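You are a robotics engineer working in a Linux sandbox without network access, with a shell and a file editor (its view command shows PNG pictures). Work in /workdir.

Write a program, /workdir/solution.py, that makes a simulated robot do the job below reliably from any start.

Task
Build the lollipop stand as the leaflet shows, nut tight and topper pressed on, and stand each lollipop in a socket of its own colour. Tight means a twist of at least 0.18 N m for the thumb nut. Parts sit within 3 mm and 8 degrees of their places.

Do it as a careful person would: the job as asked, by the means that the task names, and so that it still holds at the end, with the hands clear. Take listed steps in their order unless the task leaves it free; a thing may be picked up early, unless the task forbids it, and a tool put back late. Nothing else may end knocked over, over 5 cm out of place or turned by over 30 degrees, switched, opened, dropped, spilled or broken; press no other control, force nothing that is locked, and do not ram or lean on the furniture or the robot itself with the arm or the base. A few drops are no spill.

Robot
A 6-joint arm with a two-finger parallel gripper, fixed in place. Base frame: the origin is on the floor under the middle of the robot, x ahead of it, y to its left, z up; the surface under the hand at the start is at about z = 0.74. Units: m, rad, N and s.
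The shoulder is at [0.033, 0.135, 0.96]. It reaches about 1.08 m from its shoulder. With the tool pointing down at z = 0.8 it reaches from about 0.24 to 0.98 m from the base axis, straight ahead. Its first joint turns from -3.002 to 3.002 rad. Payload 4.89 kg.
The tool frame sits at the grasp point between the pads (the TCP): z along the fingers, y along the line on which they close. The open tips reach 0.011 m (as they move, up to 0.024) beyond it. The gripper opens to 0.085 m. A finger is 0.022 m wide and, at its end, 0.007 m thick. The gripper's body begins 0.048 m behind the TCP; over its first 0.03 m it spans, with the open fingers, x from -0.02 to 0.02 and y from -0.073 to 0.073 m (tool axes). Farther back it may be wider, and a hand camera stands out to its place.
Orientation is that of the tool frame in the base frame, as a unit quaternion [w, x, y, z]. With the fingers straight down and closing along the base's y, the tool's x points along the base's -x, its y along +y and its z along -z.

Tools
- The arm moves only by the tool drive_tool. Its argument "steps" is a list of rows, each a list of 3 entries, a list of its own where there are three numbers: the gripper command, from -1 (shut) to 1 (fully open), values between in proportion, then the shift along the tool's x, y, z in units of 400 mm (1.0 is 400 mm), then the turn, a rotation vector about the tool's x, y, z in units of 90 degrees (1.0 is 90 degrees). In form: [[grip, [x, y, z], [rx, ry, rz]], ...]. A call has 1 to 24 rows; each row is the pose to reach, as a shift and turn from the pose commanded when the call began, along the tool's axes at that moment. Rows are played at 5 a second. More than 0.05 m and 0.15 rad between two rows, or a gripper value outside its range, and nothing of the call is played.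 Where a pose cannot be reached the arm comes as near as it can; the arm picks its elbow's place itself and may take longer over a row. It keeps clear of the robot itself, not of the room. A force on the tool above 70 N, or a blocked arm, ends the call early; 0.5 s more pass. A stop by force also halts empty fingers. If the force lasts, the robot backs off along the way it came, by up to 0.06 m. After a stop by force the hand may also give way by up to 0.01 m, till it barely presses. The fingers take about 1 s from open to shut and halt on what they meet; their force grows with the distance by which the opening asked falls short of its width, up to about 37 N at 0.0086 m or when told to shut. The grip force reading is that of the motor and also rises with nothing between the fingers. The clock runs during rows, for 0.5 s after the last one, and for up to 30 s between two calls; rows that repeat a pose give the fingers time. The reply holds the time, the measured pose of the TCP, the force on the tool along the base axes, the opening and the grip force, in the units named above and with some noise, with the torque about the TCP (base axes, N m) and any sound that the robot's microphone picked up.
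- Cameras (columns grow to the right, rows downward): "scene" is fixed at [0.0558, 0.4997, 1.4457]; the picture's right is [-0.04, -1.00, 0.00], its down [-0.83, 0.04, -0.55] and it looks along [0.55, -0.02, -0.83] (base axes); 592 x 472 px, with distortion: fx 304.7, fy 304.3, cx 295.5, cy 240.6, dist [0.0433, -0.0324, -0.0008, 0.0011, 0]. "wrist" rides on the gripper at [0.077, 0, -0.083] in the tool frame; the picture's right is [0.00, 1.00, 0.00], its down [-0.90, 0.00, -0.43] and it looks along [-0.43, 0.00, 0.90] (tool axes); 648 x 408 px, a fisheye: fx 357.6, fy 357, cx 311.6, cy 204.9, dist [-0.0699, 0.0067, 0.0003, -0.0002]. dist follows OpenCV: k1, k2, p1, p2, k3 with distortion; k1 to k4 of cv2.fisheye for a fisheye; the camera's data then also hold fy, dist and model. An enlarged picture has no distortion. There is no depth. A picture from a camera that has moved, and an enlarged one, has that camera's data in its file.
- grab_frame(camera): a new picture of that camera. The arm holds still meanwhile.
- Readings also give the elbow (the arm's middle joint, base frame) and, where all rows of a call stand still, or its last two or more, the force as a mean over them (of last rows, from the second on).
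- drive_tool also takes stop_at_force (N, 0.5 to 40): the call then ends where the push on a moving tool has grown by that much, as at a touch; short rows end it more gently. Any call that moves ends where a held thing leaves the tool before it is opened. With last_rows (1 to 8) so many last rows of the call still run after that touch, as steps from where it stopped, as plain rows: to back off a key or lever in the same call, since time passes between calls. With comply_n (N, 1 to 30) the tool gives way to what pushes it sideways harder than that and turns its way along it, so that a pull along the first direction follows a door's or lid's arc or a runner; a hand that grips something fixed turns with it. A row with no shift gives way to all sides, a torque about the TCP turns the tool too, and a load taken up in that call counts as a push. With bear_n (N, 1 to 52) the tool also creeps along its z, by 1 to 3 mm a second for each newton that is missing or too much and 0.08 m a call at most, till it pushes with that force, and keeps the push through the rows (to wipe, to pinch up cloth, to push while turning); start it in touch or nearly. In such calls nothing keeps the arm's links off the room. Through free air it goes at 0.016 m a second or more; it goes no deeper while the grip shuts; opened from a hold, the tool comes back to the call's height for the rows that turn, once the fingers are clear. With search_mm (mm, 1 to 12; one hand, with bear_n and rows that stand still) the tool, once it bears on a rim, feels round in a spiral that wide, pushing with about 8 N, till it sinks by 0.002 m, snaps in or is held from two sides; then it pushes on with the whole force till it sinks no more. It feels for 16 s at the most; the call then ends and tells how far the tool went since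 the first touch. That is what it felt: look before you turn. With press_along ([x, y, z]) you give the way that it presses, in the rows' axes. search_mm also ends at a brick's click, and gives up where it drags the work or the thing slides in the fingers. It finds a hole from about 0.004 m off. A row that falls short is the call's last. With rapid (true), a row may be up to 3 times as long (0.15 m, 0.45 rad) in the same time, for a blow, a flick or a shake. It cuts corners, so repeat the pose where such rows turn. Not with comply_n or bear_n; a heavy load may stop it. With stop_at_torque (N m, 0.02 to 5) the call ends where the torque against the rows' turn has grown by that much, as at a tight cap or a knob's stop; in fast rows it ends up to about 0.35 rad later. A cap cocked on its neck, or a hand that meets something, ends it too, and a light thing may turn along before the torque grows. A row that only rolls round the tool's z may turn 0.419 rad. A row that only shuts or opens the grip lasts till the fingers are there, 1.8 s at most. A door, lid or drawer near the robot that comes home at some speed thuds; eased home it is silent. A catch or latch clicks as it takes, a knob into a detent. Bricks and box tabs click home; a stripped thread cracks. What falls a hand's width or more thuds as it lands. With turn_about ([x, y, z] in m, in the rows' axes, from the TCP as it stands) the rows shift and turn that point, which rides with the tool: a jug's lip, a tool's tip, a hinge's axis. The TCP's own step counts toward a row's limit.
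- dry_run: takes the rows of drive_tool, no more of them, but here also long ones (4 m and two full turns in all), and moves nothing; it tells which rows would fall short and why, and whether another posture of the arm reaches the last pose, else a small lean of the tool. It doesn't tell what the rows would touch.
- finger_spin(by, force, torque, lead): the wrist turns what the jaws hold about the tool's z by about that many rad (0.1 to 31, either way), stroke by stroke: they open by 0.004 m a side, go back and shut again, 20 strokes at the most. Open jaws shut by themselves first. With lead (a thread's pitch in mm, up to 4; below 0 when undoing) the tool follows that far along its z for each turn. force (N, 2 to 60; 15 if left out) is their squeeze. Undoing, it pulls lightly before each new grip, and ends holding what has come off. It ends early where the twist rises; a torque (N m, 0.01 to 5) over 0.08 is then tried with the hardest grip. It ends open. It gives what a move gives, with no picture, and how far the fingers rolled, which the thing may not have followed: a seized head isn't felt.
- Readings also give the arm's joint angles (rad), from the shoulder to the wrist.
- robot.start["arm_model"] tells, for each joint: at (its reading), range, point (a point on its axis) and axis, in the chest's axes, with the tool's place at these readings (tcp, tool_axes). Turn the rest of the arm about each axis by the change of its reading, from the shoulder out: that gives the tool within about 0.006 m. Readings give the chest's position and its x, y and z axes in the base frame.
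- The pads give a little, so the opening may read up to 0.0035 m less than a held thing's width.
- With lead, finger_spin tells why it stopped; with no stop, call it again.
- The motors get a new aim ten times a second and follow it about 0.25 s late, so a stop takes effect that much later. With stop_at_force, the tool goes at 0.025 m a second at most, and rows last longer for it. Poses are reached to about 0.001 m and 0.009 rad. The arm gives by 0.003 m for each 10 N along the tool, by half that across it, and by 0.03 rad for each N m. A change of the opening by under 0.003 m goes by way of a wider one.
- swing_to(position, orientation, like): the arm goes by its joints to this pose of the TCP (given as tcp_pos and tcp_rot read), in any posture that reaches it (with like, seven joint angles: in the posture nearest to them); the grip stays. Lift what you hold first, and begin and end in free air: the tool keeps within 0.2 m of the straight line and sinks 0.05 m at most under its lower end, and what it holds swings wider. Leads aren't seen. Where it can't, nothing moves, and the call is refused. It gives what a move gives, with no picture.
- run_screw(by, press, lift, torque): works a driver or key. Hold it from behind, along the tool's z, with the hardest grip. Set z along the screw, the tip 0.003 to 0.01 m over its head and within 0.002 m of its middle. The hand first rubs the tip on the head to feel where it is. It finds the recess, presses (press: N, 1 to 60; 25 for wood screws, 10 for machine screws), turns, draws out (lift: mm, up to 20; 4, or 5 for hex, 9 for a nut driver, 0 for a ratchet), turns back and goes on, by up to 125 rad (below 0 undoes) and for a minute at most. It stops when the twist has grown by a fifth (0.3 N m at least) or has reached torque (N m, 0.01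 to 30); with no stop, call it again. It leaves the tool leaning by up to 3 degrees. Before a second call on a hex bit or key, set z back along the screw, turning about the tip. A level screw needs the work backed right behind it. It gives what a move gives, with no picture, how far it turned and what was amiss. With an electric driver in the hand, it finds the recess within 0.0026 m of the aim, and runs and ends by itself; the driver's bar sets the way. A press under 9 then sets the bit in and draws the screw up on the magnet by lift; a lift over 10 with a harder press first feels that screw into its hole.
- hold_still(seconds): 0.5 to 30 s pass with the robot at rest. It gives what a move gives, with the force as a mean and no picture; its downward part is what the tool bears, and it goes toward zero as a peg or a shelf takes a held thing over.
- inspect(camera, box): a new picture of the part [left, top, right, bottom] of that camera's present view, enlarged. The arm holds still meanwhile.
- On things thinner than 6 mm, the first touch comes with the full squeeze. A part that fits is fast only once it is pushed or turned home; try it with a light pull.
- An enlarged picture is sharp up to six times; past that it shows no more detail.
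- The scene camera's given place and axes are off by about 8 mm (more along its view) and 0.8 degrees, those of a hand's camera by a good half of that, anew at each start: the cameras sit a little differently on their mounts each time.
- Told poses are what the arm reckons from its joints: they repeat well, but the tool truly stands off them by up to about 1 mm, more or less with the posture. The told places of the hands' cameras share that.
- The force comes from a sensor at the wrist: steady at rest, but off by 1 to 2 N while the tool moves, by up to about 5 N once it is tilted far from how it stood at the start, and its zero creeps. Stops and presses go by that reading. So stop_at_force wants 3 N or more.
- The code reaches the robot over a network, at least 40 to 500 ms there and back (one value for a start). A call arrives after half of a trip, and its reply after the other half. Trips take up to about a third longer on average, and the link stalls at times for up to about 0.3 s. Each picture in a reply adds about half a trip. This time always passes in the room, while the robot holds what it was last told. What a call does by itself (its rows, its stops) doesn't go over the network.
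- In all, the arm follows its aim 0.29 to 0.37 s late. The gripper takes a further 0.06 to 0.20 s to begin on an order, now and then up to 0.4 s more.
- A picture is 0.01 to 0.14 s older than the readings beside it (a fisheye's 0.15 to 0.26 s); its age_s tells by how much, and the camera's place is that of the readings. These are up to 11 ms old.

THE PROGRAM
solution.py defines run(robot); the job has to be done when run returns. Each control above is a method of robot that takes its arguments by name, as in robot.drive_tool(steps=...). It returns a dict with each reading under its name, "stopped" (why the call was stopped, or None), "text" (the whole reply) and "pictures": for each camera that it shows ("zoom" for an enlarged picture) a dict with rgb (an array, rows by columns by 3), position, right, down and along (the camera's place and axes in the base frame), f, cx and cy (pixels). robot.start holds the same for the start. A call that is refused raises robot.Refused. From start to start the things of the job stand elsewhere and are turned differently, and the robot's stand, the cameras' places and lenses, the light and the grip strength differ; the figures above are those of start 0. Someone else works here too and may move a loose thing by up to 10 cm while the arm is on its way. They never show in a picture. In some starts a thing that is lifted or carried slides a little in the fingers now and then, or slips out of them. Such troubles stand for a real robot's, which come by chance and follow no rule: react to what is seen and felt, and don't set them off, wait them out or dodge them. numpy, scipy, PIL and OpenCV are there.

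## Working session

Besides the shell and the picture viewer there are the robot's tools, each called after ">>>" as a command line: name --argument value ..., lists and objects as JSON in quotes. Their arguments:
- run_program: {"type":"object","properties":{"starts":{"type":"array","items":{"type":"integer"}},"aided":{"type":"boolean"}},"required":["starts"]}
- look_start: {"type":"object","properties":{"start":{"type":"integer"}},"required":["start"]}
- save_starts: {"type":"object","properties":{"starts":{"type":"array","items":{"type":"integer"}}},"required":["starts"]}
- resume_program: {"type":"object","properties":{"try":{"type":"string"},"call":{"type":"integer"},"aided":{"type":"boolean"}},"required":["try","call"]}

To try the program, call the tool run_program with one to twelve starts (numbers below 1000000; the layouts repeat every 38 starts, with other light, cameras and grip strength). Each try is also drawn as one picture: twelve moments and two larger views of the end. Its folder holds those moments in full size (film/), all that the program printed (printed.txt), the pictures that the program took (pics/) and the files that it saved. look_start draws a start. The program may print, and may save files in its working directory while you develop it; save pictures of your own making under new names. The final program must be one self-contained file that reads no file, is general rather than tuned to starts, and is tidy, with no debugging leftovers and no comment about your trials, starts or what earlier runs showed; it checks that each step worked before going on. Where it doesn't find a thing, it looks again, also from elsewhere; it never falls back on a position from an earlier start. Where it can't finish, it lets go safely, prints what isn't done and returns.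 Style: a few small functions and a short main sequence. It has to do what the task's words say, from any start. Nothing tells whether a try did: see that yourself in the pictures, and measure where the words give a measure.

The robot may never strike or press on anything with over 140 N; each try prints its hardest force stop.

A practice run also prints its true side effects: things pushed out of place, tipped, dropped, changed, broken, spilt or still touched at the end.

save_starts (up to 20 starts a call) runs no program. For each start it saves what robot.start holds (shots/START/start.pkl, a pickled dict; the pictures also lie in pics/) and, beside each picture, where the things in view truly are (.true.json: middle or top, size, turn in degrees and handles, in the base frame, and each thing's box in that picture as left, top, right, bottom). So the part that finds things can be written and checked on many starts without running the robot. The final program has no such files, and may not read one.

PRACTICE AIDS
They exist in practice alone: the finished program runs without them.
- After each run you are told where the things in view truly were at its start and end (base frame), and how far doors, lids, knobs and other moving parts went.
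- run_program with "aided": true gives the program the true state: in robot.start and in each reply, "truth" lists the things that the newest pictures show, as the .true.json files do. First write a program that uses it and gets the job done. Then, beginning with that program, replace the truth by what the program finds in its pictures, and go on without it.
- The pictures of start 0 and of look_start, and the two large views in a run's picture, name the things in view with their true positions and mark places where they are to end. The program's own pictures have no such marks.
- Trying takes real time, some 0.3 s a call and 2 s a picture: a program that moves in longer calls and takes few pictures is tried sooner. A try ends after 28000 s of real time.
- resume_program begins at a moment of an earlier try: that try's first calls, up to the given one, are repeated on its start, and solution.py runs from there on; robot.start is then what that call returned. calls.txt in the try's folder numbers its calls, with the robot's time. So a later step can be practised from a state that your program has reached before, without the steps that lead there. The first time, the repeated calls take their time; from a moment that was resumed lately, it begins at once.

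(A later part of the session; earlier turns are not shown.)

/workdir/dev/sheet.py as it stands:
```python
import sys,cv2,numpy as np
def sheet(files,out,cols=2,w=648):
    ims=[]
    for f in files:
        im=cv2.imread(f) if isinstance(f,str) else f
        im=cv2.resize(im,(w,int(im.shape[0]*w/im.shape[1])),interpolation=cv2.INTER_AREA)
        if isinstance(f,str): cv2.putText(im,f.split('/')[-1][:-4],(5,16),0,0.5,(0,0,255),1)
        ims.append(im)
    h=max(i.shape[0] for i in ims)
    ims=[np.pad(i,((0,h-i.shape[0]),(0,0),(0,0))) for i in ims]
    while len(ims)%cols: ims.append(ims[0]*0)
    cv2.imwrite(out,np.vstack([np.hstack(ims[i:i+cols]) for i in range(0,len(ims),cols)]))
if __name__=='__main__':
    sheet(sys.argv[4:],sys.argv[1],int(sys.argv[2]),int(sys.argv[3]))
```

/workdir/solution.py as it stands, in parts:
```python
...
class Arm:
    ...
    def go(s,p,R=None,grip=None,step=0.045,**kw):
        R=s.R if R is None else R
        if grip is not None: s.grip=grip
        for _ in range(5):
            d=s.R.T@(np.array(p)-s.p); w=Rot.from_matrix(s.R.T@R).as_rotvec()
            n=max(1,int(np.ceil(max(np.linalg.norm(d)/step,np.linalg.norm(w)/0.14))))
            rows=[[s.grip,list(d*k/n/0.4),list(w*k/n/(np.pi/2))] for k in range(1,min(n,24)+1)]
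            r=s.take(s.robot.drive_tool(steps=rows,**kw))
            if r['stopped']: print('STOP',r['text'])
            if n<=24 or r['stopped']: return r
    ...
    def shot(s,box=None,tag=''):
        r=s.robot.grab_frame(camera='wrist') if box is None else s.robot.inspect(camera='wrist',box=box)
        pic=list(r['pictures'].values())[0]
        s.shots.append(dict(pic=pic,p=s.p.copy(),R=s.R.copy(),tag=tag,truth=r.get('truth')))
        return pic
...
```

View /workdir/tmp/b.png

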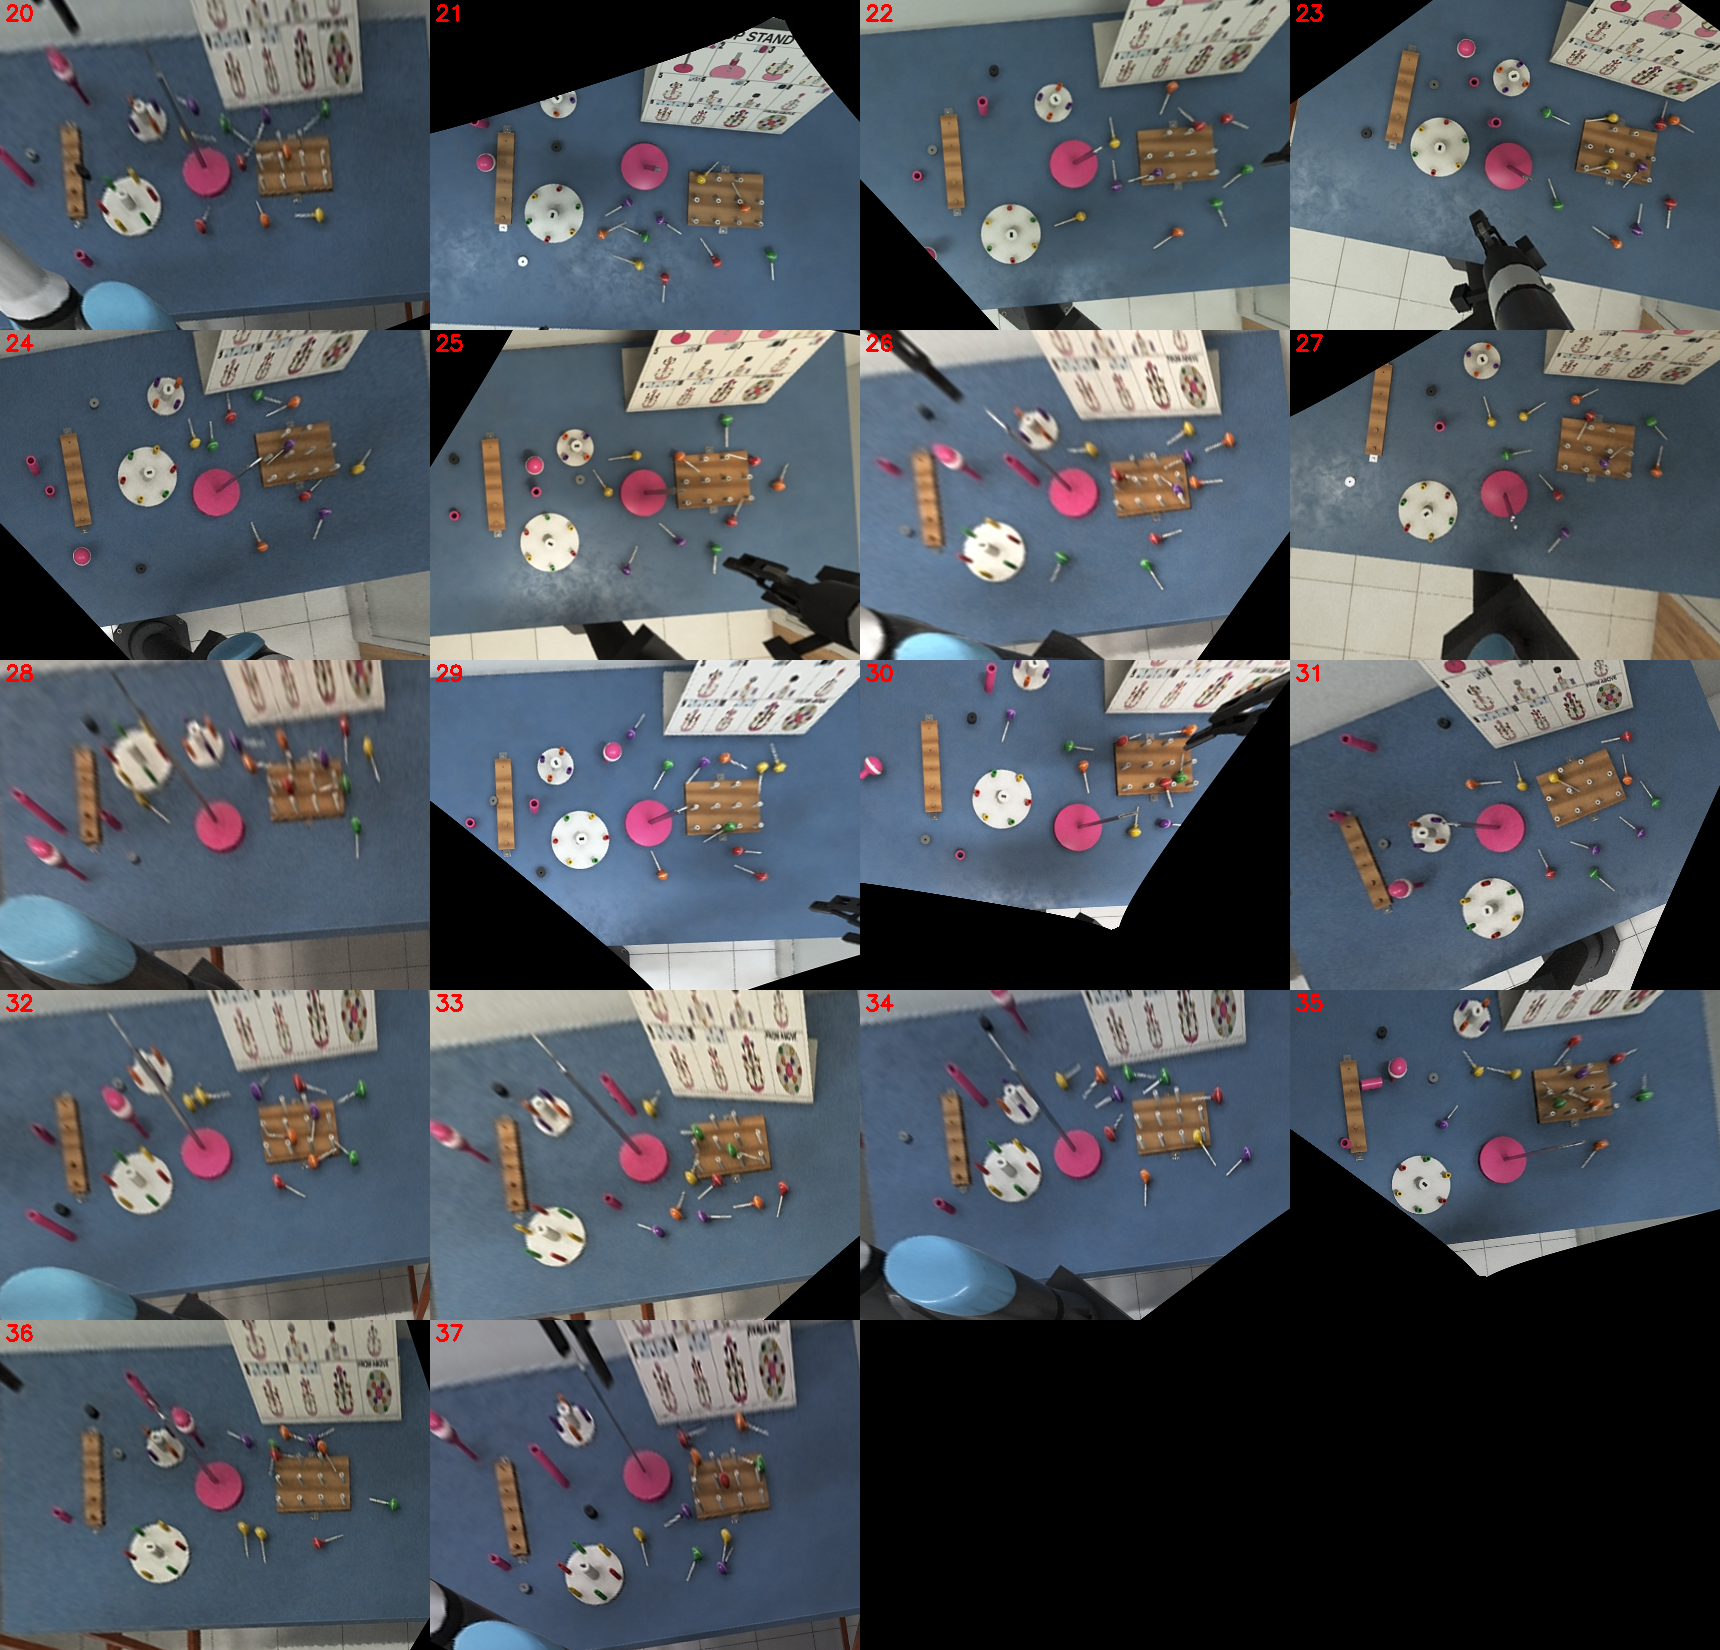

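```bash
cd /workdir; mkdir -p dev/src
cat > dev/src/10_arm.py <<'EOF'
import numpy as np, cv2, pickle, time
from scipy.spatial.transform import Rotation
UP = np.array([0.0, 0.0, 1.0])
TABLE = 0.74
def unit(v):
    v = np.asarray(v, float)
    return v / np.linalg.norm(v, axis=-1, keepdims=True)
def turn(rotvec):
    return Rotation.from_rotvec(rotvec).as_matrix()
def rotvec_of(matrix):
    return Rotation.from_matrix(matrix).as_rotvec()
def heading(angle):
    return np.stack([np.cos(angle), np.sin(angle), 0 * angle], -1)
BASE = np.array([0.06, 0.0, 0.96])
UPPER_ARM, FOREARM, WRIST_SIDE, WRIST_LINK, HAND = 0.425, 0.392, 0.134, 0.100, 0.2418
def solve_arm(p, R):
    z = R[..., 2]
    wrist = p - HAND * z - BASE
    span = np.maximum(np.hypot(wrist[..., 0], wrist[..., 1]), WRIST_SIDE)
    pan = np.arctan2(wrist[..., 1], wrist[..., 0]) - np.arcsin(WRIST_SIDE / span)
    out, side = heading(pan), heading(pan + np.pi / 2)
    link = unit(np.cross(z, side))
    end = wrist - WRIST_LINK * link
    r, h = (end * out).sum(-1), end[..., 2]
    reach = np.hypot(r, h)
    elbow = np.arccos(np.clip((reach ** 2 - UPPER_ARM ** 2 - FOREARM ** 2) / (2 * UPPER_ARM * FOREARM), -1, 1))
    lift = np.arctan2(r, h) - np.arctan2(FOREARM * np.sin(elbow), UPPER_ARM + FOREARM * np.cos(elbow))
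    pitch = lift + elbow + np.arctan2(link[..., 2], (link * out).sum(-1))
    yaw = np.arccos((z * side).sum(-1))
    roll = np.arctan2((R[..., 1] * link).sum(-1), -(R[..., 0] * link).sum(-1))
    return np.stack([pan, lift, elbow, pitch, yaw, roll], -1), reach
EOF
python3 - <<'EOF'
import sys; sys.path.insert(0,'dev')
exec(open('dev/src/10_arm.py').read())
from probe_lib import *
np.set_printoptions(precision=3,suppress=True)
S=pickle.load(open('runs/004_start0/shots.pkl','rb'))
for s in S[::2]: print(s['tag'],solve_arm(s['p'],s['R']))
for s in S[:6]: print({k:v for k,v in s['pic'].items() if k not in('rgb',)})
EOF
```

```text
leaflet (array([ 0.51 ,  0.533,  1.445,  2.481,  1.519, -0.083]), np.float64(0.6133542783221728))
 (array([ 0.51 ,  0.533,  1.445,  2.481,  1.519, -0.083]), np.float64(0.6133542783221728))
 (array([ 0.51 ,  0.533,  1.445,  2.481,  1.519, -0.083]), np.float64(0.6133542783221728))
post (array([0.511, 0.646, 1.017, 1.403, 1.426, 0.49 ]), np.float64(0.7138501524628806))
post side (array([0.908, 0.258, 1.989, 2.644, 2.037, 0.813]), np.float64(0.44612710957663676))
large (array([0.96 , 0.565, 1.48 , 2.04 , 1.567, 0.954]), np.float64(0.6038228117717441))
 (array([0.96 , 0.565, 1.48 , 2.04 , 1.567, 0.954]), np.float64(0.6038228117717441))
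small (array([0.822, 1.092, 0.52 , 1.612, 1.568, 0.816]), np.float64(0.7895397476294106))
short (array([0.831, 1.2  , 0.06 , 1.27 , 1.57 , 0.825]), np.float64(0.8166380563926551))
collar (array([ 1.211,  1.098,  0.652,  1.748,  1.57 , -0.016]), np.float64(0.7740576439813326))
tray (array([ 1.086,  0.495,  1.451,  1.943,  1.573, -0.134]), np.float64(0.6115315578701215))
nut (array([ 0.969,  0.376,  1.942,  2.315,  1.574, -0.259]), np.float64(0.4618769636995169))
rack (array([ 0.221,  0.575,  1.353,  1.923,  1.577, -0.126]), np.float64(0.6374924618918508))
lolly (array([0.399, 0.347, 1.989, 2.333, 1.568, 0.051]), np.float64(0.44596353169818786))
{'position': array([0.581, 0.447, 1.043]), 'right': array([-0.57 ,  0.822,  0.003]), 'down': array([0.479, 0.33 , 0.813]), 'along': array([ 0.668,  0.465, -0.582]), 'f': 357.6, 'cx': 311.6, 'cy': 204.9, 'fy': 357.0, 'dist': array([-0.07 ,  0.007,  0.   , -0.   ]), 'model': 'fisheye', 'age_s': 0.171}
{'position': array([0.581, 0.448, 1.043]), 'right': array([-0.57 ,  0.822,  0.002]), 'down': array([0.479, 0.33 , 0.813]), 'along': array([ 0.668,  0.464, -0.582]), 'f': 571.1, 'cx': 324.1, 'cy': 323.6, 'age_s': 0.188}
{'position': array([0.581, 0.448, 1.043]), 'right': array([-0.57 ,  0.822,  0.002]), 'down': array([0.479, 0.33 , 0.813]), 'along': array([ 0.668,  0.464, -0.582]), 'f': 1496.8, 'cx': 611.1, 'cy': 601.7, 'age_s': 0.194}
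{'position': array([0.581, 0.448, 1.043]), 'right': array([-0.57 ,  0.822,  0.002]), 'down': array([0.479, 0.33 , 0.813]), 'along': array([ 0.668,  0.465, -0.582]), 'f': 1503.0, 'cx': 50.9, 'cy': 601.9, 'age_s': 0.187}
{'position': array([0.581, 0.448, 1.043]), 'right': array([-0.57 ,  0.822,  0.002]), 'down': array([0.479, 0.33 , 0.813]), 'along': array([ 0.668,  0.464, -0.582]), 'f': 1507.7, 'cx': 610.8, 'cy': 112.7, 'age_s': 0.167}
{'position': array([0.581, 0.448, 1.043]), 'right': array([-0.57 ,  0.822,  0.002]), 'down': array([0.479, 0.33 , 0.813]), 'along': array([ 0.668,  0.464, -0.582]), 'f': 1515.6, 'cx': 50.6, 'cy': 112.6, 'age_s': 0.183}
```

```bash
cd /workdir; cat > dev/p2.py <<'EOF'
def orient(p, z, roll):
    wrist = p - HAND * z - BASE
    pan = np.arctan2(wrist[..., 1], wrist[..., 0]) - np.arcsin(WRIST_SIDE / np.hypot(wrist[..., 0], wrist[..., 1]))
    link = unit(np.cross(z, heading(pan + np.pi / 2)))
    x = -np.cos(roll)[..., None] * link - np.sin(roll)[..., None] * np.cross(z, link)
    return np.stack([x, np.cross(z, x), z], -1)
def rot_of(q): return Rotation.from_quat([q[1],q[2],q[3],q[0]]).as_matrix()
def down(az,tilt=0.0):
    x=heading(np.float64(az)); z=-UP
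    return np.column_stack([x,np.cross(z,x),z])@turn([0,tilt,0])
CAM=np.array([0.077,0,-0.083]); LOOK=np.array([-0.4320,0,0.9019])
class Arm:
    def __init__(s,robot):
        s.robot=robot; s.take(robot.start); s.cp,s.cR=s.p,s.R; s.shots=[]; s.grip=min(1,s.last['width']/0.085*2-1); s.T={}
    def call(s,name,**kw):
        t=time.time(); r=getattr(s.robot,name)(**kw); s.T.setdefault(name,[]).append(time.time()-t); return r
    def take(s,r):
        s.last=r; s.p=np.array(r['tcp_pos']); s.R=rot_of(r['tcp_rot']); return r
    def play(s,poses,**kw):
        for i in range(0,len(poses),24):
            ch=poses[i:i+24]
            rows=[[float(s.grip),(s.cR.T@(p-s.cp)/0.4).tolist(),(rotvec_of(s.cR.T@R)/(np.pi/2)).tolist()] for p,R in ch]
            r=s.take(s.call('drive_tool',steps=rows,**kw))
            s.cp,s.cR=ch[-1]
            if r['stopped']:
                print('STOP',r['text'].replace('\n',' | ')); s.cp,s.cR=s.p,s.R; break
        return r
    def path(s,p0,R0,p1,R1,step=0.045):
        r0,r1=solve_arm(p0,R0)[0][5],solve_arm(p1,R1)[0][5]
        for n in range(1,200):
            t=np.linspace(0,1,n+1); P=p0+t[:,None]*(p1-p0); Z=unit(R0[:,2]+t[:,None]*(R1[:,2]-R0[:,2]))
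            Rs=orient(P,Z,r0+t*(r1-r0))
            if np.linalg.norm(p1-p0)/n<=step and np.linalg.norm(rotvec_of(Rs[:-1].transpose(0,2,1)@Rs[1:]),axis=1).max()<0.14: return list(zip(P[1:],Rs[1:]))
    def go(s,p,R=None,step=0.045,**kw):
        return s.play(s.path(s.cp,s.cR,np.array(p,float),s.cR if R is None else R,step),**kw)
    def over(s,p,R,h=1.08):
        p=np.array(p,float); a=np.r_[s.cp[:2],max(s.cp[2],h)]; b=np.r_[p[:2],max(p[2],h)]
        return s.play(s.path(s.cp,s.cR,a,s.cR)+s.path(a,s.cR,b,R)+s.path(b,R,p,R))
    def shot(s,box=None,tag='',cam='wrist'):
        r=s.call('grab_frame',camera=cam) if box is None else s.call('inspect',camera=cam,box=[int(b) for b in box])
        pic=list(r['pictures'].values())[0]
        s.shots.append(dict(pic=pic,p=s.p.copy(),R=s.R.copy(),tag=tag,truth=r.get('truth')))
        return pic
    def aim(s,P,az,dist,tilt=0.0):
        R=down(az,tilt); return np.array(P)-R@LOOK*dist-R@CAM,R
    def scene_zoom(s,P,size,tag=''):
        pic=s.robot.start['pictures']['scene']; d=np.array(P)-pic['position']; z=d@pic['along']
        u=pic['f']*(d@pic['right'])/z+pic['cx']; v=pic['fy']*(d@pic['down'])/z+pic['cy']; h=size/z*pic['f']
        try: return s.shot([max(0,u-h),max(0,v-h),min(591,u+h),min(471,v+h)],tag,'scene')
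        except s.robot.Refused as e: print('refused',e)
    def save(s):
        pickle.dump(s.shots,open('shots.pkl','wb')); print({k:(len(v),round(sum(v),1)) for k,v in s.T.items()},'clock',s.last['clock'])
def things(r):
    t=r['truth']; return t['things'] if isinstance(t,dict) else t
EOF
cat dev/src/10_arm.py dev/p2.py > solution.py; cat >> solution.py <<'EOF'
def run(robot):
    np.set_printoptions(precision=4,suppress=True)
    print('t0',time.time())
    a=Arm(robot)
    c=np.array([x for x in things(robot.start) if x['name']=='stand foot'][0]['centre'])
    az=np.arctan2(c[1],c[0]-0.06)
    a.grip=-1
    for d in (-0.55,0.1,0.75):
        R=down(az+d+np.pi,0.15); p=BASE+0.70*heading(az+d); p[2]=1.19
        a.over(p,R); print('err',(a.p-a.cp)*1000,rotvec_of(a.cR.T@a.R))
        a.shot([60,0,564,280],'survey')
    a.grip=1
    for k in range(2):
        a.play([(a.cp,a.cR)]); print('still',(a.p-a.cp)*1000,rotvec_of(a.cR.T@a.R))
    for k in range(3):
        a.go(a.cp+[0.0004,0,0]); print('nudge',(a.p-a.cp)*1000,rotvec_of(a.cR.T@a.R))
    a.over(c+[0,0,0.2],down(az+np.pi/2)); print('err',(a.p-a.cp)*1000,rotvec_of(a.cR.T@a.R))
    a.scene_zoom(a.p+[0,0,0.08],0.15,'hand')
    a.over(c+[0,0,0.2],down(az+np.pi)); print('err',(a.p-a.cp)*1000,rotvec_of(a.cR.T@a.R))
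    a.scene_zoom(a.p+[0,0,0.08],0.15,'hand')
    a.save(); print('t1',time.time())
EOF
```

```text
(no output)
```

>>> run_program --starts '[5,30,4,35]' --aided true

```text
start 5: the program ran to its end; ended at 29 s after 15 calls; force stops 0; side effects: none; picture: runs/005_start5/film.png
truly, at the start (base frame, m): stand foot middle [0.573, 0.377, 0.837], turned 50.0 degrees; large tier middle [0.336, 0.527, 0.755], turned -45.0 degrees; small tier middle [0.26, 0.884, 0.755], turned -102.0 degrees; short sleeve middle [0.172, 0.797, 0.751], turned -48.0 degrees; long sleeve middle [0.432, 0.607, 0.77], turned 28.0 degrees; collar middle [0.286, 0.402, 0.744], turned -63.0 degrees; lollipop middle [0.76, 0.235, 0.752], turned 89.0 degrees; lollipop middle [0.657, 0.119, 0.752], turned -57.0 degrees; lollipop middle [0.408, 0.171, 0.748], turned 124.0 degrees; lollipop middle [0.86, 0.21, 0.748], turned 138.0 degrees; lollipop middle [0.728, 0.064, 0.752], turned -35.0 degrees; lollipop middle [0.693, 0.298, 0.753], turned -19.0 degrees; lollipop middle [0.512, 0.524, 0.748], turned 56.0 degrees; lollipop middle [0.343, 0.322, 0.748], turned 94.0 degrees; lollipop middle [0.921, 0.134, 0.748], turned 111.0 degrees; lollipop middle [0.837, 0.285, 0.748], turned 62.0 degrees
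truly, at the end (base frame, m): stand foot middle [0.573, 0.377, 0.837], turned 50.0 degrees; large tier middle [0.336, 0.527, 0.755], turned -45.0 degrees; small tier middle [0.26, 0.884, 0.755], turned -102.0 degrees; short sleeve middle [0.172, 0.797, 0.751], turned -48.0 degrees; long sleeve middle [0.432, 0.607, 0.77], turned 28.0 degrees; collar middle [0.286, 0.402, 0.744], turned -63.0 degrees; lollipop middle [0.76, 0.235, 0.752], turned 89.0 degrees; lollipop middle [0.657, 0.119, 0.752], turned -57.0 degrees; lollipop middle [0.408, 0.171, 0.748], turned 124.0 degrees; lollipop middle [0.86, 0.21, 0.748], turned 138.0 degrees; lollipop middle [0.728, 0.064, 0.752], turned -35.0 degrees; lollipop middle [0.693, 0.298, 0.753], turned -19.0 degrees; lollipop middle [0.512, 0.524, 0.748], turned 56.0 degrees; lollipop middle [0.343, 0.322, 0.748], turned 94.0 degrees; lollipop middle [0.921, 0.134, 0.748], turned 111.0 degrees; lollipop middle [0.837, 0.285, 0.748], turned 62.0 degrees
t0 1798049811.6305199
err [ 0.3542 -0.665   0.    ] [-0.0005  0.0023  0.0014]
err [ 0.6378 -0.4679 -0.2   ] [ 0.0009 -0.0017 -0.0004]
err [ 0.0381 -0.592  -0.1   ] [ 0.0012 -0.0008  0.0005]
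still [ 0.5381 -0.692  -0.1   ] [0.0025 0.0004 0.0035]
still [ 0.5381 -0.692  -0.1   ] [0.0025 0.0004 0.0035]
nudge [ 0.4381 -0.092   0.2   ] [ 0.0009 -0.0008  0.0033]
nudge [0.1381 0.108  0.1   ] [0.0025 0.0004 0.0035]
nudge [-0.2619  0.108   0.1   ] [0.0025 0.0004 0.0035]
err [ 0.2 -0.4  0.3] [ 0.0018 -0.0009 -0.0017]
err [0.4 0.  0.2] [-0.0044  0.0007 -0.0028]
{'drive_tool': (10, 21.7), 'inspect': (5, 10.6)} clock 28.0
t1 1798049843.9673536

start 30: the program ran to its end; ended at 30 s after 15 calls; force stops 0; side effects: none; picture: runs/005_start30/film.png
truly, at the start (base frame, m): stand foot middle [0.343, 0.309, 0.837], turned -25.0 degrees; large tier middle [0.258, 0.532, 0.755], turned -58.0 degrees; small tier middle [0.604, 0.724, 0.755], turned -114.0 degrees; short sleeve middle [0.049, 0.512, 0.751], turned 138.0 degrees; long sleeve middle [0.483, 0.787, 0.77], turned 82.0 degrees; collar middle [0.014, 0.62, 0.744], turned -38.0 degrees; lollipop middle [0.64, 0.371, 0.753], turned -113.0 degrees; lollipop middle [0.47, 0.194, 0.748], turned -61.0 degrees; lollipop middle [0.524, 0.463, 0.748], turned -139.0 degrees; lollipop middle [0.592, 0.182, 0.753], turned 165.0 degrees; lollipop middle [0.667, -0.008, 0.748], turned -165.0 degrees; lollipop middle [0.668, 0.204, 0.756], turned -66.0 degrees; lollipop middle [0.538, 0.105, 0.748], turned -143.0 degrees; lollipop middle [0.749, 0.281, 0.748], turned 43.0 degrees; lollipop middle [0.431, 0.667, 0.748], turned 118.0 degrees; lollipop middle [0.47, 0.391, 0.748], turned 147.0 degrees
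truly, at the end (base frame, m): stand foot middle [0.343, 0.309, 0.837], turned -25.0 degrees; large tier middle [0.258, 0.532, 0.755], turned -58.0 degrees; small tier middle [0.604, 0.724, 0.755], turned -114.0 degrees; short sleeve middle [0.049, 0.512, 0.751], turned 138.0 degrees; long sleeve middle [0.483, 0.787, 0.77], turned 82.0 degrees; collar middle [0.014, 0.62, 0.744], turned -38.0 degrees; lollipop middle [0.64, 0.371, 0.753], turned -113.0 degrees; lollipop middle [0.47, 0.194, 0.748], turned -61.0 degrees; lollipop middle [0.524, 0.463, 0.748], turned -139.0 degrees; lollipop middle [0.592, 0.182, 0.753], turned 165.0 degrees; lollipop middle [0.667, -0.008, 0.748], turned -165.0 degrees; lollipop middle [0.668, 0.204, 0.756], turned -66.0 degrees; lollipop middle [0.538, 0.105, 0.748], turned -143.0 degrees; lollipop middle [0.749, 0.281, 0.748], turned 43.0 degrees; lollipop middle [0.431, 0.667, 0.748], turned 118.0 degrees; lollipop middle [0.47, 0.391, 0.748], turned 147.0 degrees
t0 1798049811.6332943
err [ 0.4238 -0.0705  0.1   ] [ 0.0014 -0.0002 -0.0024]
err [-0.3827 -0.0362 -0.3   ] [-0.0012 -0.0005  0.0019]
err [-0.5553 -0.3748  0.2   ] [0.0036 0.0015 0.0003]
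still [-0.4553 -0.3748  0.2   ] [0.0036 0.0015 0.0003]
still [-0.4553 -0.3748  0.2   ] [0.0036 0.0015 0.0003]
nudge [-0.8553 -0.3748  0.2   ] [0.0036 0.0015 0.0003]
nudge [ 0.2447 -0.5748 -0.1   ] [0.0036 0.0015 0.0003]
nudge [-0.3553 -0.5748 -0.1   ] [0.0036 0.0015 0.0003]
err [ 0.2 -0.3 -0.2] [0.0045 0.0004 0.0039]
err [0.4 0.1 0. ] [-0.0008  0.0018 -0.0023]
{'drive_tool': (10, 20.1), 'inspect': (5, 11.6)} clock 29.0
t1 1798049843.4282227

start 4: the program ran to its end; ended at 23 s after 15 calls; force stops 0; side effects: none; picture: runs/005_start4/film.png
truly, at the start (base frame, m): stand foot middle [0.615, -0.383, 0.837], turned -154.0 degrees; large tier middle [0.611, -0.101, 0.755], turned -90.0 degrees; small tier middle [0.837, -0.175, 0.755], turned -85.0 degrees; short sleeve middle [0.691, 0.13, 0.751], turned 31.0 degrees; long sleeve middle [0.688, -0.237, 0.77], turned -32.0 degrees; collar middle [0.404, -0.153, 0.744], turned 40.0 degrees; lollipop middle [0.733, -0.571, 0.752], turned 120.0 degrees; lollipop middle [0.681, -0.549, 0.756], turned -54.0 degrees; lollipop middle [0.45, -0.567, 0.748], turned 172.0 degrees; lollipop middle [0.702, -0.808, 0.748], turned -79.0 degrees; lollipop middle [0.624, -0.693, 0.756], turned -68.0 degrees; lollipop middle [0.474, -0.729, 0.748], turned 34.0 degrees; lollipop middle [0.836, -0.274, 0.748], turned -91.0 degrees; lollipop middle [0.458, -0.416, 0.748], turned 14.0 degrees; lollipop middle [0.781, -0.663, 0.748], turned -26.0 degrees; lollipop middle [0.767, -0.428, 0.748], turned 24.0 degrees
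truly, at the end (base frame, m): stand foot middle [0.615, -0.383, 0.837], turned -154.0 degrees; large tier middle [0.611, -0.101, 0.755], turned -90.0 degrees; small tier middle [0.837, -0.175, 0.755], turned -85.0 degrees; short sleeve middle [0.691, 0.13, 0.751], turned 31.0 degrees; long sleeve middle [0.688, -0.237, 0.77], turned -32.0 degrees; collar middle [0.404, -0.153, 0.744], turned 40.0 degrees; lollipop middle [0.733, -0.571, 0.752], turned 120.0 degrees; lollipop middle [0.681, -0.549, 0.756], turned -54.0 degrees; lollipop middle [0.45, -0.567, 0.748], turned 172.0 degrees; lollipop middle [0.702, -0.808, 0.748], turned -79.0 degrees; lollipop middle [0.624, -0.693, 0.756], turned -68.0 degrees; lollipop middle [0.474, -0.729, 0.748], turned 34.0 degrees; lollipop middle [0.836, -0.274, 0.748], turned -91.0 degrees; lollipop middle [0.458, -0.416, 0.748], turned 14.0 degrees; lollipop middle [0.781, -0.663, 0.748], turned -26.0 degrees; lollipop middle [0.767, -0.428, 0.748], turned 24.0 degrees
t0 1798049811.6280684
err [-0.355   0.1859 -0.4   ] [-0.0011 -0.0012 -0.0004]
err [0.2544 0.2794 0.2   ] [ 0.0034 -0.0001  0.0008]
err [-0.6571 -0.1068 -0.2   ] [ 0.0031 -0.0013  0.0017]
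still [-0.5571 -0.3068 -0.3   ] [ 0.0011 -0.0014  0.0016]
still [-0.5571 -0.3068 -0.3   ] [ 0.0011 -0.0014  0.0016]
nudge [ 0.0429  0.1932 -0.3   ] [ 0.0012 -0.0034  0.0016]
nudge [-0.3571  0.0932 -0.4   ] [ 0.0012 -0.0034  0.0016]
nudge [-0.7571  0.0932 -0.4   ] [ 0.0012 -0.0034  0.0016]
err [-0.2 -0.8  0.1] [-0.0018 -0.0009 -0.0008]
err [ 0.  -0.4  0.4] [-0.0013  0.0025 -0.0029]
{'drive_tool': (10, 18.2), 'inspect': (5, 10.1)} clock 22.8
t1 1798049839.9757318

start 35: the program ran to its end; ended at 27 s after 15 calls; force stops 0; side effects: none; picture: runs/005_start35/film.png
truly, at the start (base frame, m): stand foot middle [0.445, 0.339, 0.837], turned 149.0 degrees; large tier middle [0.236, 0.485, 0.755], turned -91.0 degrees; small tier middle [0.723, 0.671, 0.755], turned 39.0 degrees; short sleeve middle [0.192, 0.738, 0.755], turned 98.0 degrees; long sleeve middle [0.378, 0.788, 0.753], turned 48.0 degrees; collar middle [0.511, 0.654, 0.744], turned -21.0 degrees; lollipop middle [0.918, 0.244, 0.748], turned -114.0 degrees; lollipop middle [0.653, 0.501, 0.748], turned 17.0 degrees; lollipop middle [0.681, 0.346, 0.756], turned -22.0 degrees; lollipop middle [0.817, 0.39, 0.748], turned 94.0 degrees; lollipop middle [0.616, 0.591, 0.748], turned -22.0 degrees; lollipop middle [0.878, 0.141, 0.748], turned -69.0 degrees; lollipop middle [0.801, 0.298, 0.756], turned -133.0 degrees; lollipop middle [0.623, 0.138, 0.748], turned 99.0 degrees; lollipop middle [0.448, 0.545, 0.748], turned -91.0 degrees; lollipop middle [0.729, 0.265, 0.756], turned 9.0 degrees
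truly, at the end (base frame, m): stand foot middle [0.445, 0.339, 0.837], turned 149.0 degrees; large tier middle [0.236, 0.485, 0.755], turned -91.0 degrees; small tier middle [0.723, 0.671, 0.755], turned 39.0 degrees; short sleeve middle [0.192, 0.738, 0.755], turned 98.0 degrees; long sleeve middle [0.378, 0.788, 0.753], turned 48.0 degrees; collar middle [0.511, 0.654, 0.744], turned -21.0 degrees; lollipop middle [0.918, 0.244, 0.748], turned -114.0 degrees; lollipop middle [0.653, 0.501, 0.748], turned 17.0 degrees; lollipop middle [0.681, 0.346, 0.756], turned -22.0 degrees; lollipop middle [0.817, 0.39, 0.748], turned 94.0 degrees; lollipop middle [0.616, 0.591, 0.748], turned -22.0 degrees; lollipop middle [0.878, 0.141, 0.748], turned -69.0 degrees; lollipop middle [0.801, 0.298, 0.756], turned -133.0 degrees; lollipop middle [0.623, 0.138, 0.748], turned 99.0 degrees; lollipop middle [0.448, 0.545, 0.748], turned -91.0 degrees; lollipop middle [0.729, 0.265, 0.756], turned 9.0 degrees
t0 1798049811.6296113
err [ 0.5226 -0.371  -0.3   ] [0.0006 0.0027 0.0034]
err [-0.3572 -0.0312 -0.1   ] [ 0.0031 -0.0023  0.0034]
err [-0.4815 -0.0829  0.1   ] [ 0.0018  0.0001 -0.0008]
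still [-0.1815 -0.0829  0.1   ] [ 0.0018  0.0001 -0.0008]
still [-0.1815 -0.0829  0.1   ] [ 0.0018  0.0001 -0.0008]
nudge [-0.5815 -0.0829  0.1   ] [ 0.0018  0.0001 -0.0008]
nudge [0.0185 0.0171 0.    ] [ 0.0018  0.0001 -0.0008]
nudge [-0.4815  0.0171  0.    ] [ 0.0018  0.0001 -0.0008]
err [ 0.4 -0.8  0.8] [-0.0036  0.0016  0.0006]
err [-0.5 -0.6  0.5] [ 0.0019  0.0007 -0.0038]
{'drive_tool': (10, 19.6), 'inspect': (5, 10.8)} clock 26.2
t1 1798049842.0733163
```

```bash
cd /workdir; python3 - <<'EOF'
import sys,pickle; sys.path.insert(0,'dev')
from sheet import sheet
A=[];B=[]
for n in (5,30,4,35):
    S=pickle.load(open(f'runs/005_start{n}/shots.pkl','rb'))
    A+=[s['pic']['rgb'][:,:,::-1].copy() for s in S if s['tag']=='survey'][::-1]
    B+=[s['pic']['rgb'][:,:,::-1].copy() for s in S if s['tag']=='hand']
print({k:v for k,v in S[0]['pic'].items() if k!='rgb'})
sheet(A[:9],'tmp/a.png',3,560); sheet(B[:6],'tmp/b.png',3,520)
EOF
```

```text
{'position': array([0.688 , 0.1088, 1.2838]), 'right': array([-0.1671,  0.9859, -0.0019]), 'down': array([0.9441, 0.1606, 0.2879]), 'along': array([ 0.2842,  0.0464, -0.9576]), 'f': 288.8, 'cx': 322.9, 'cy': 416.2, 'age_s': 0.231}
```

View /workdir/tmp/a.png

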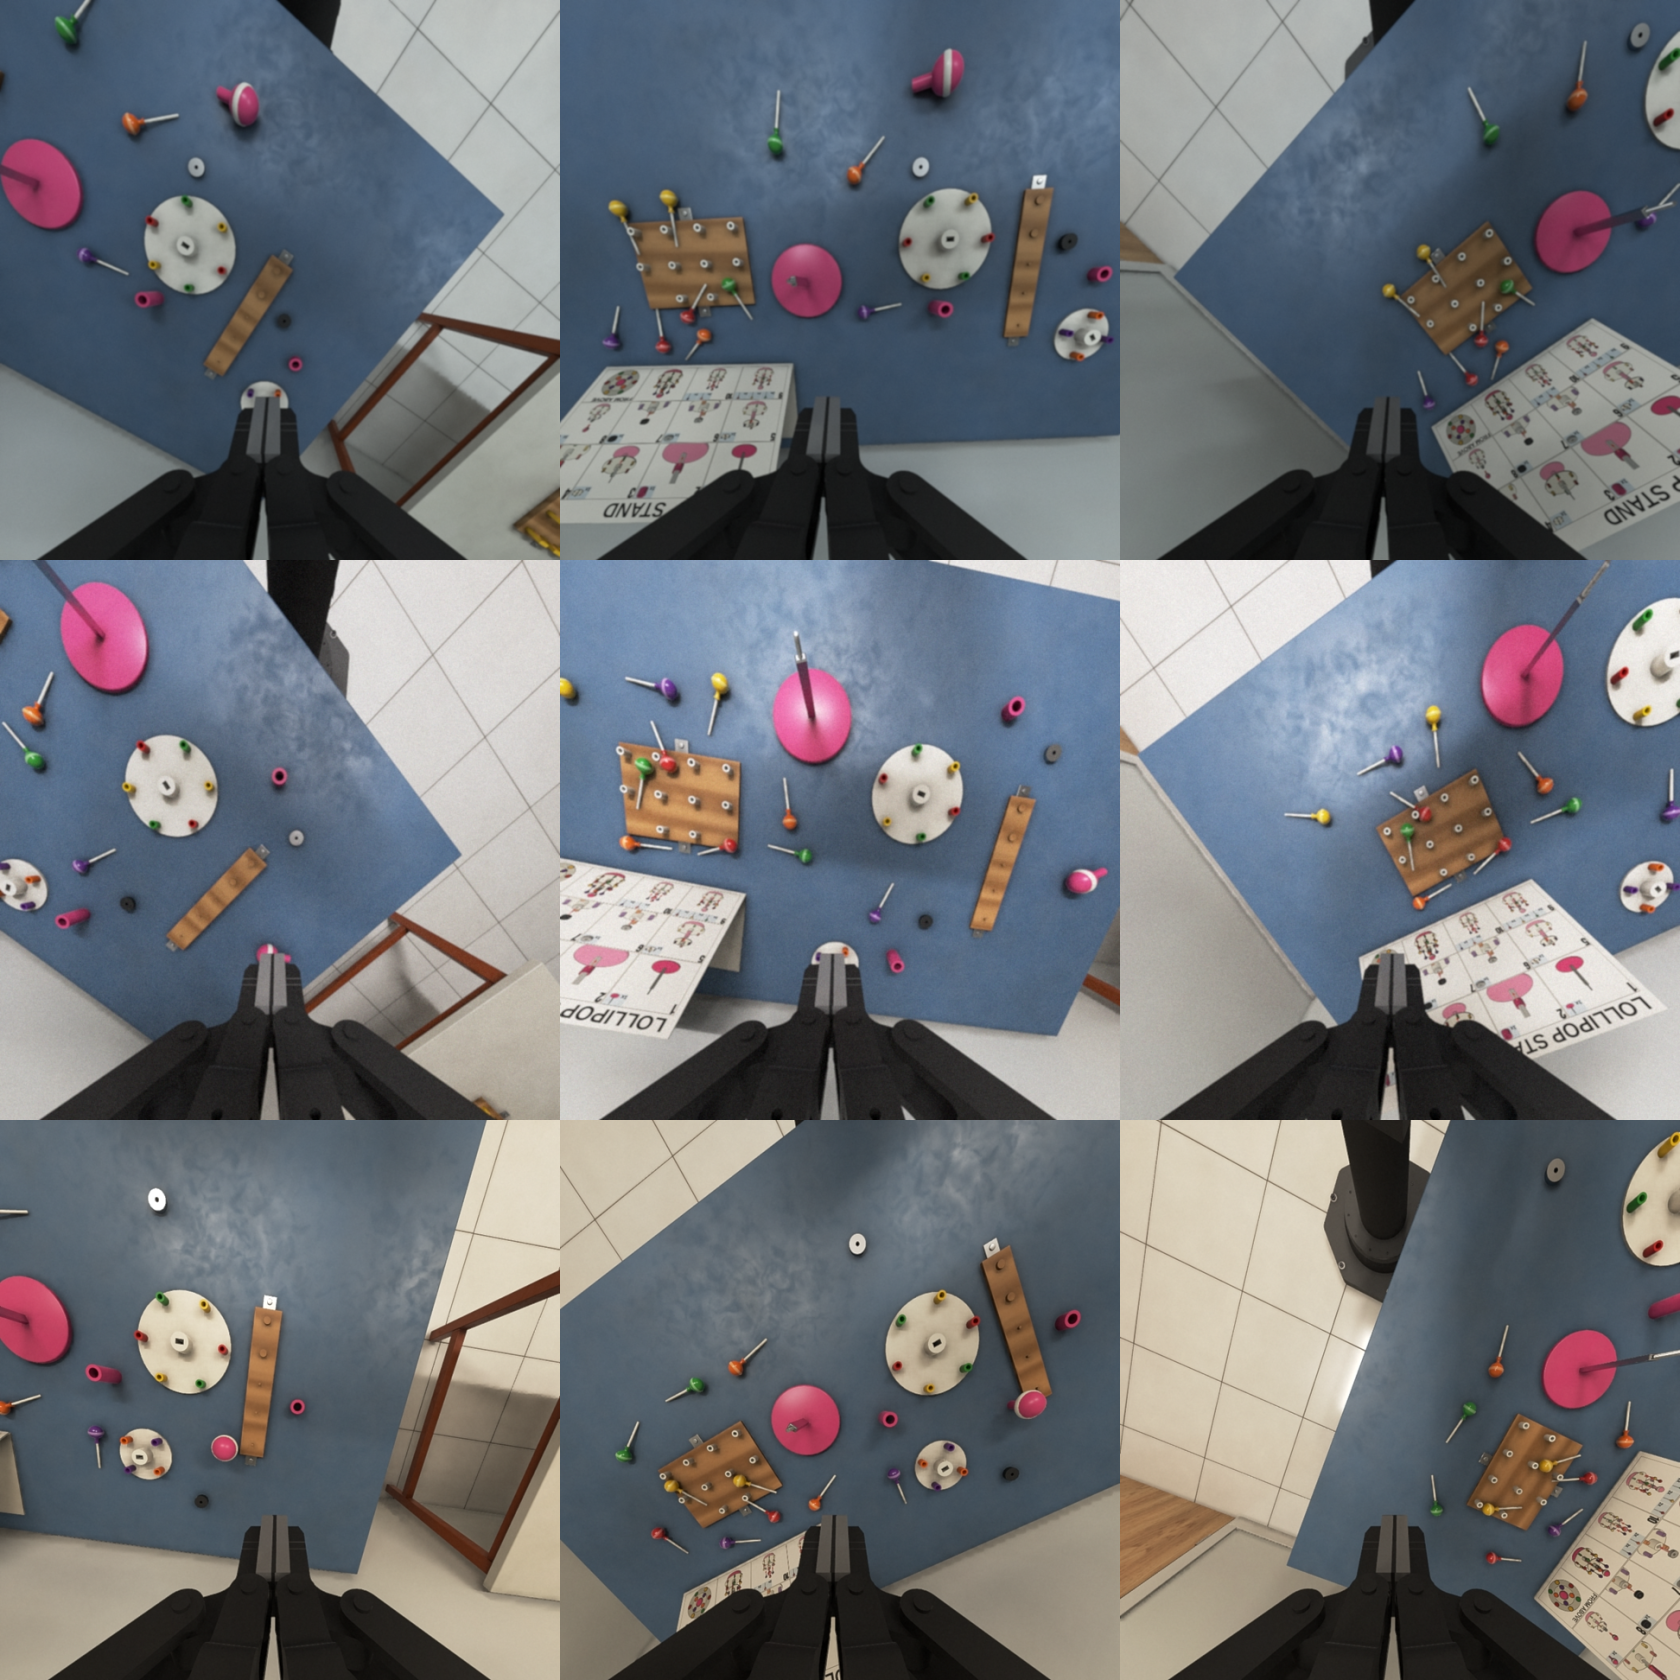

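View /workdir/tmp/b.png

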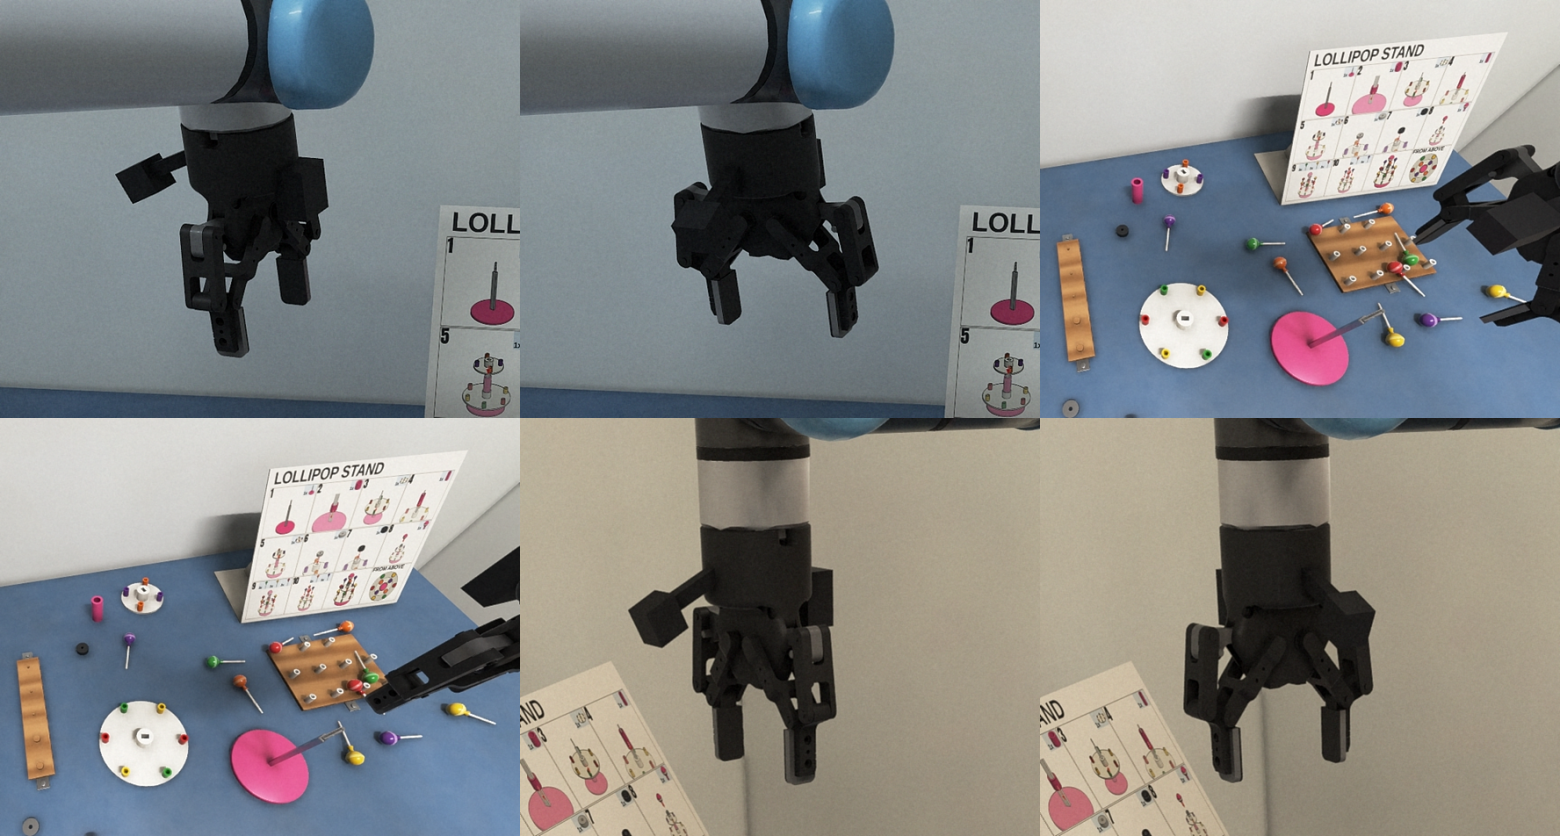

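```bash
cd /workdir
cat >> dev/p2.py <<'EOF'
def box_at(a,P,half):
    pic=a.robot.start['pictures']['wrist']
    R0=rot_of(a.robot.start['tcp_rot']); A=R0.T@np.column_stack([pic['right'],pic['down'],pic['along']])
    d=A.T@(a.R.T@(np.array(P)-a.p)-CAM); r=np.hypot(d[0],d[1]); th=np.arctan2(r,d[2]); k=pic['dist']
    td=th*(1+k[0]*th**2+k[1]*th**4); u=pic['cx']+pic['f']*td*d[0]/r; v=pic['cy']+pic['f']*td*d[1]/r
    h=half/np.linalg.norm(d)*pic['f']; hv=max(4,min(h,v,407-v))
    return [max(0,u-h),v-hv,min(647,u+h),v+hv]
def look(a,P,half,tag):
    return a.shot(box_at(a,P,half),tag)
EOF
cat dev/src/10_arm.py dev/p2.py > solution.py; cat >> solution.py <<'EOF'
def run(robot):
    a=Arm(robot)
    c=np.array([x for x in things(robot.start) if x['name']=='stand foot'][0]['centre'])
    pickle.dump(robot.start,open('start.pkl','wb'))
    az=np.arctan2(c[1],c[0]-0.06)
    a.grip=-1
    for d in (-0.42,0.12,0.66):
        R=down(az+d+np.pi,0.15); p=BASE+0.72*heading(az+d); p[2]=1.19
        a.over(p,R)
        a.shot([106,0,518,230],'survey')
        if d==0.12: a.shot([60,0,564,280],'wide')
    a.shot([262,235,362,335],'tips')
    a.grip=1
    foot=np.r_[c[:2],0.75]
    for roll,tilt,off,z in [(-2.4,0,0.077,1.0),(-1.2,0,0.0,0.98),(0,0,0.077,0.98),(0,-0.45,-0.04,0.98),(1.2,0.3,0.1,1.0),(2.4,0,0.03,1.08),(2.4,0,0.077,0.98)]:
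        R=down(az+np.pi+roll,tilt); p=np.r_[c[:2],z]-off*heading(az+np.pi+roll)
        a.go(p,R) if a.cp[2]<1.1 else a.over(p,R,1.0)
        look(a,foot,0.085,'foot')
    look(a,np.r_[c[:2],0.91],0.02,'post')
    a.scene_zoom(np.r_[c[:2]+0.3*heading(az)[:2]-0.2*heading(az+np.pi/2)[:2],0.88],0.24,'leaflet')
    a.save()
EOF
```

```text
(no output)
```

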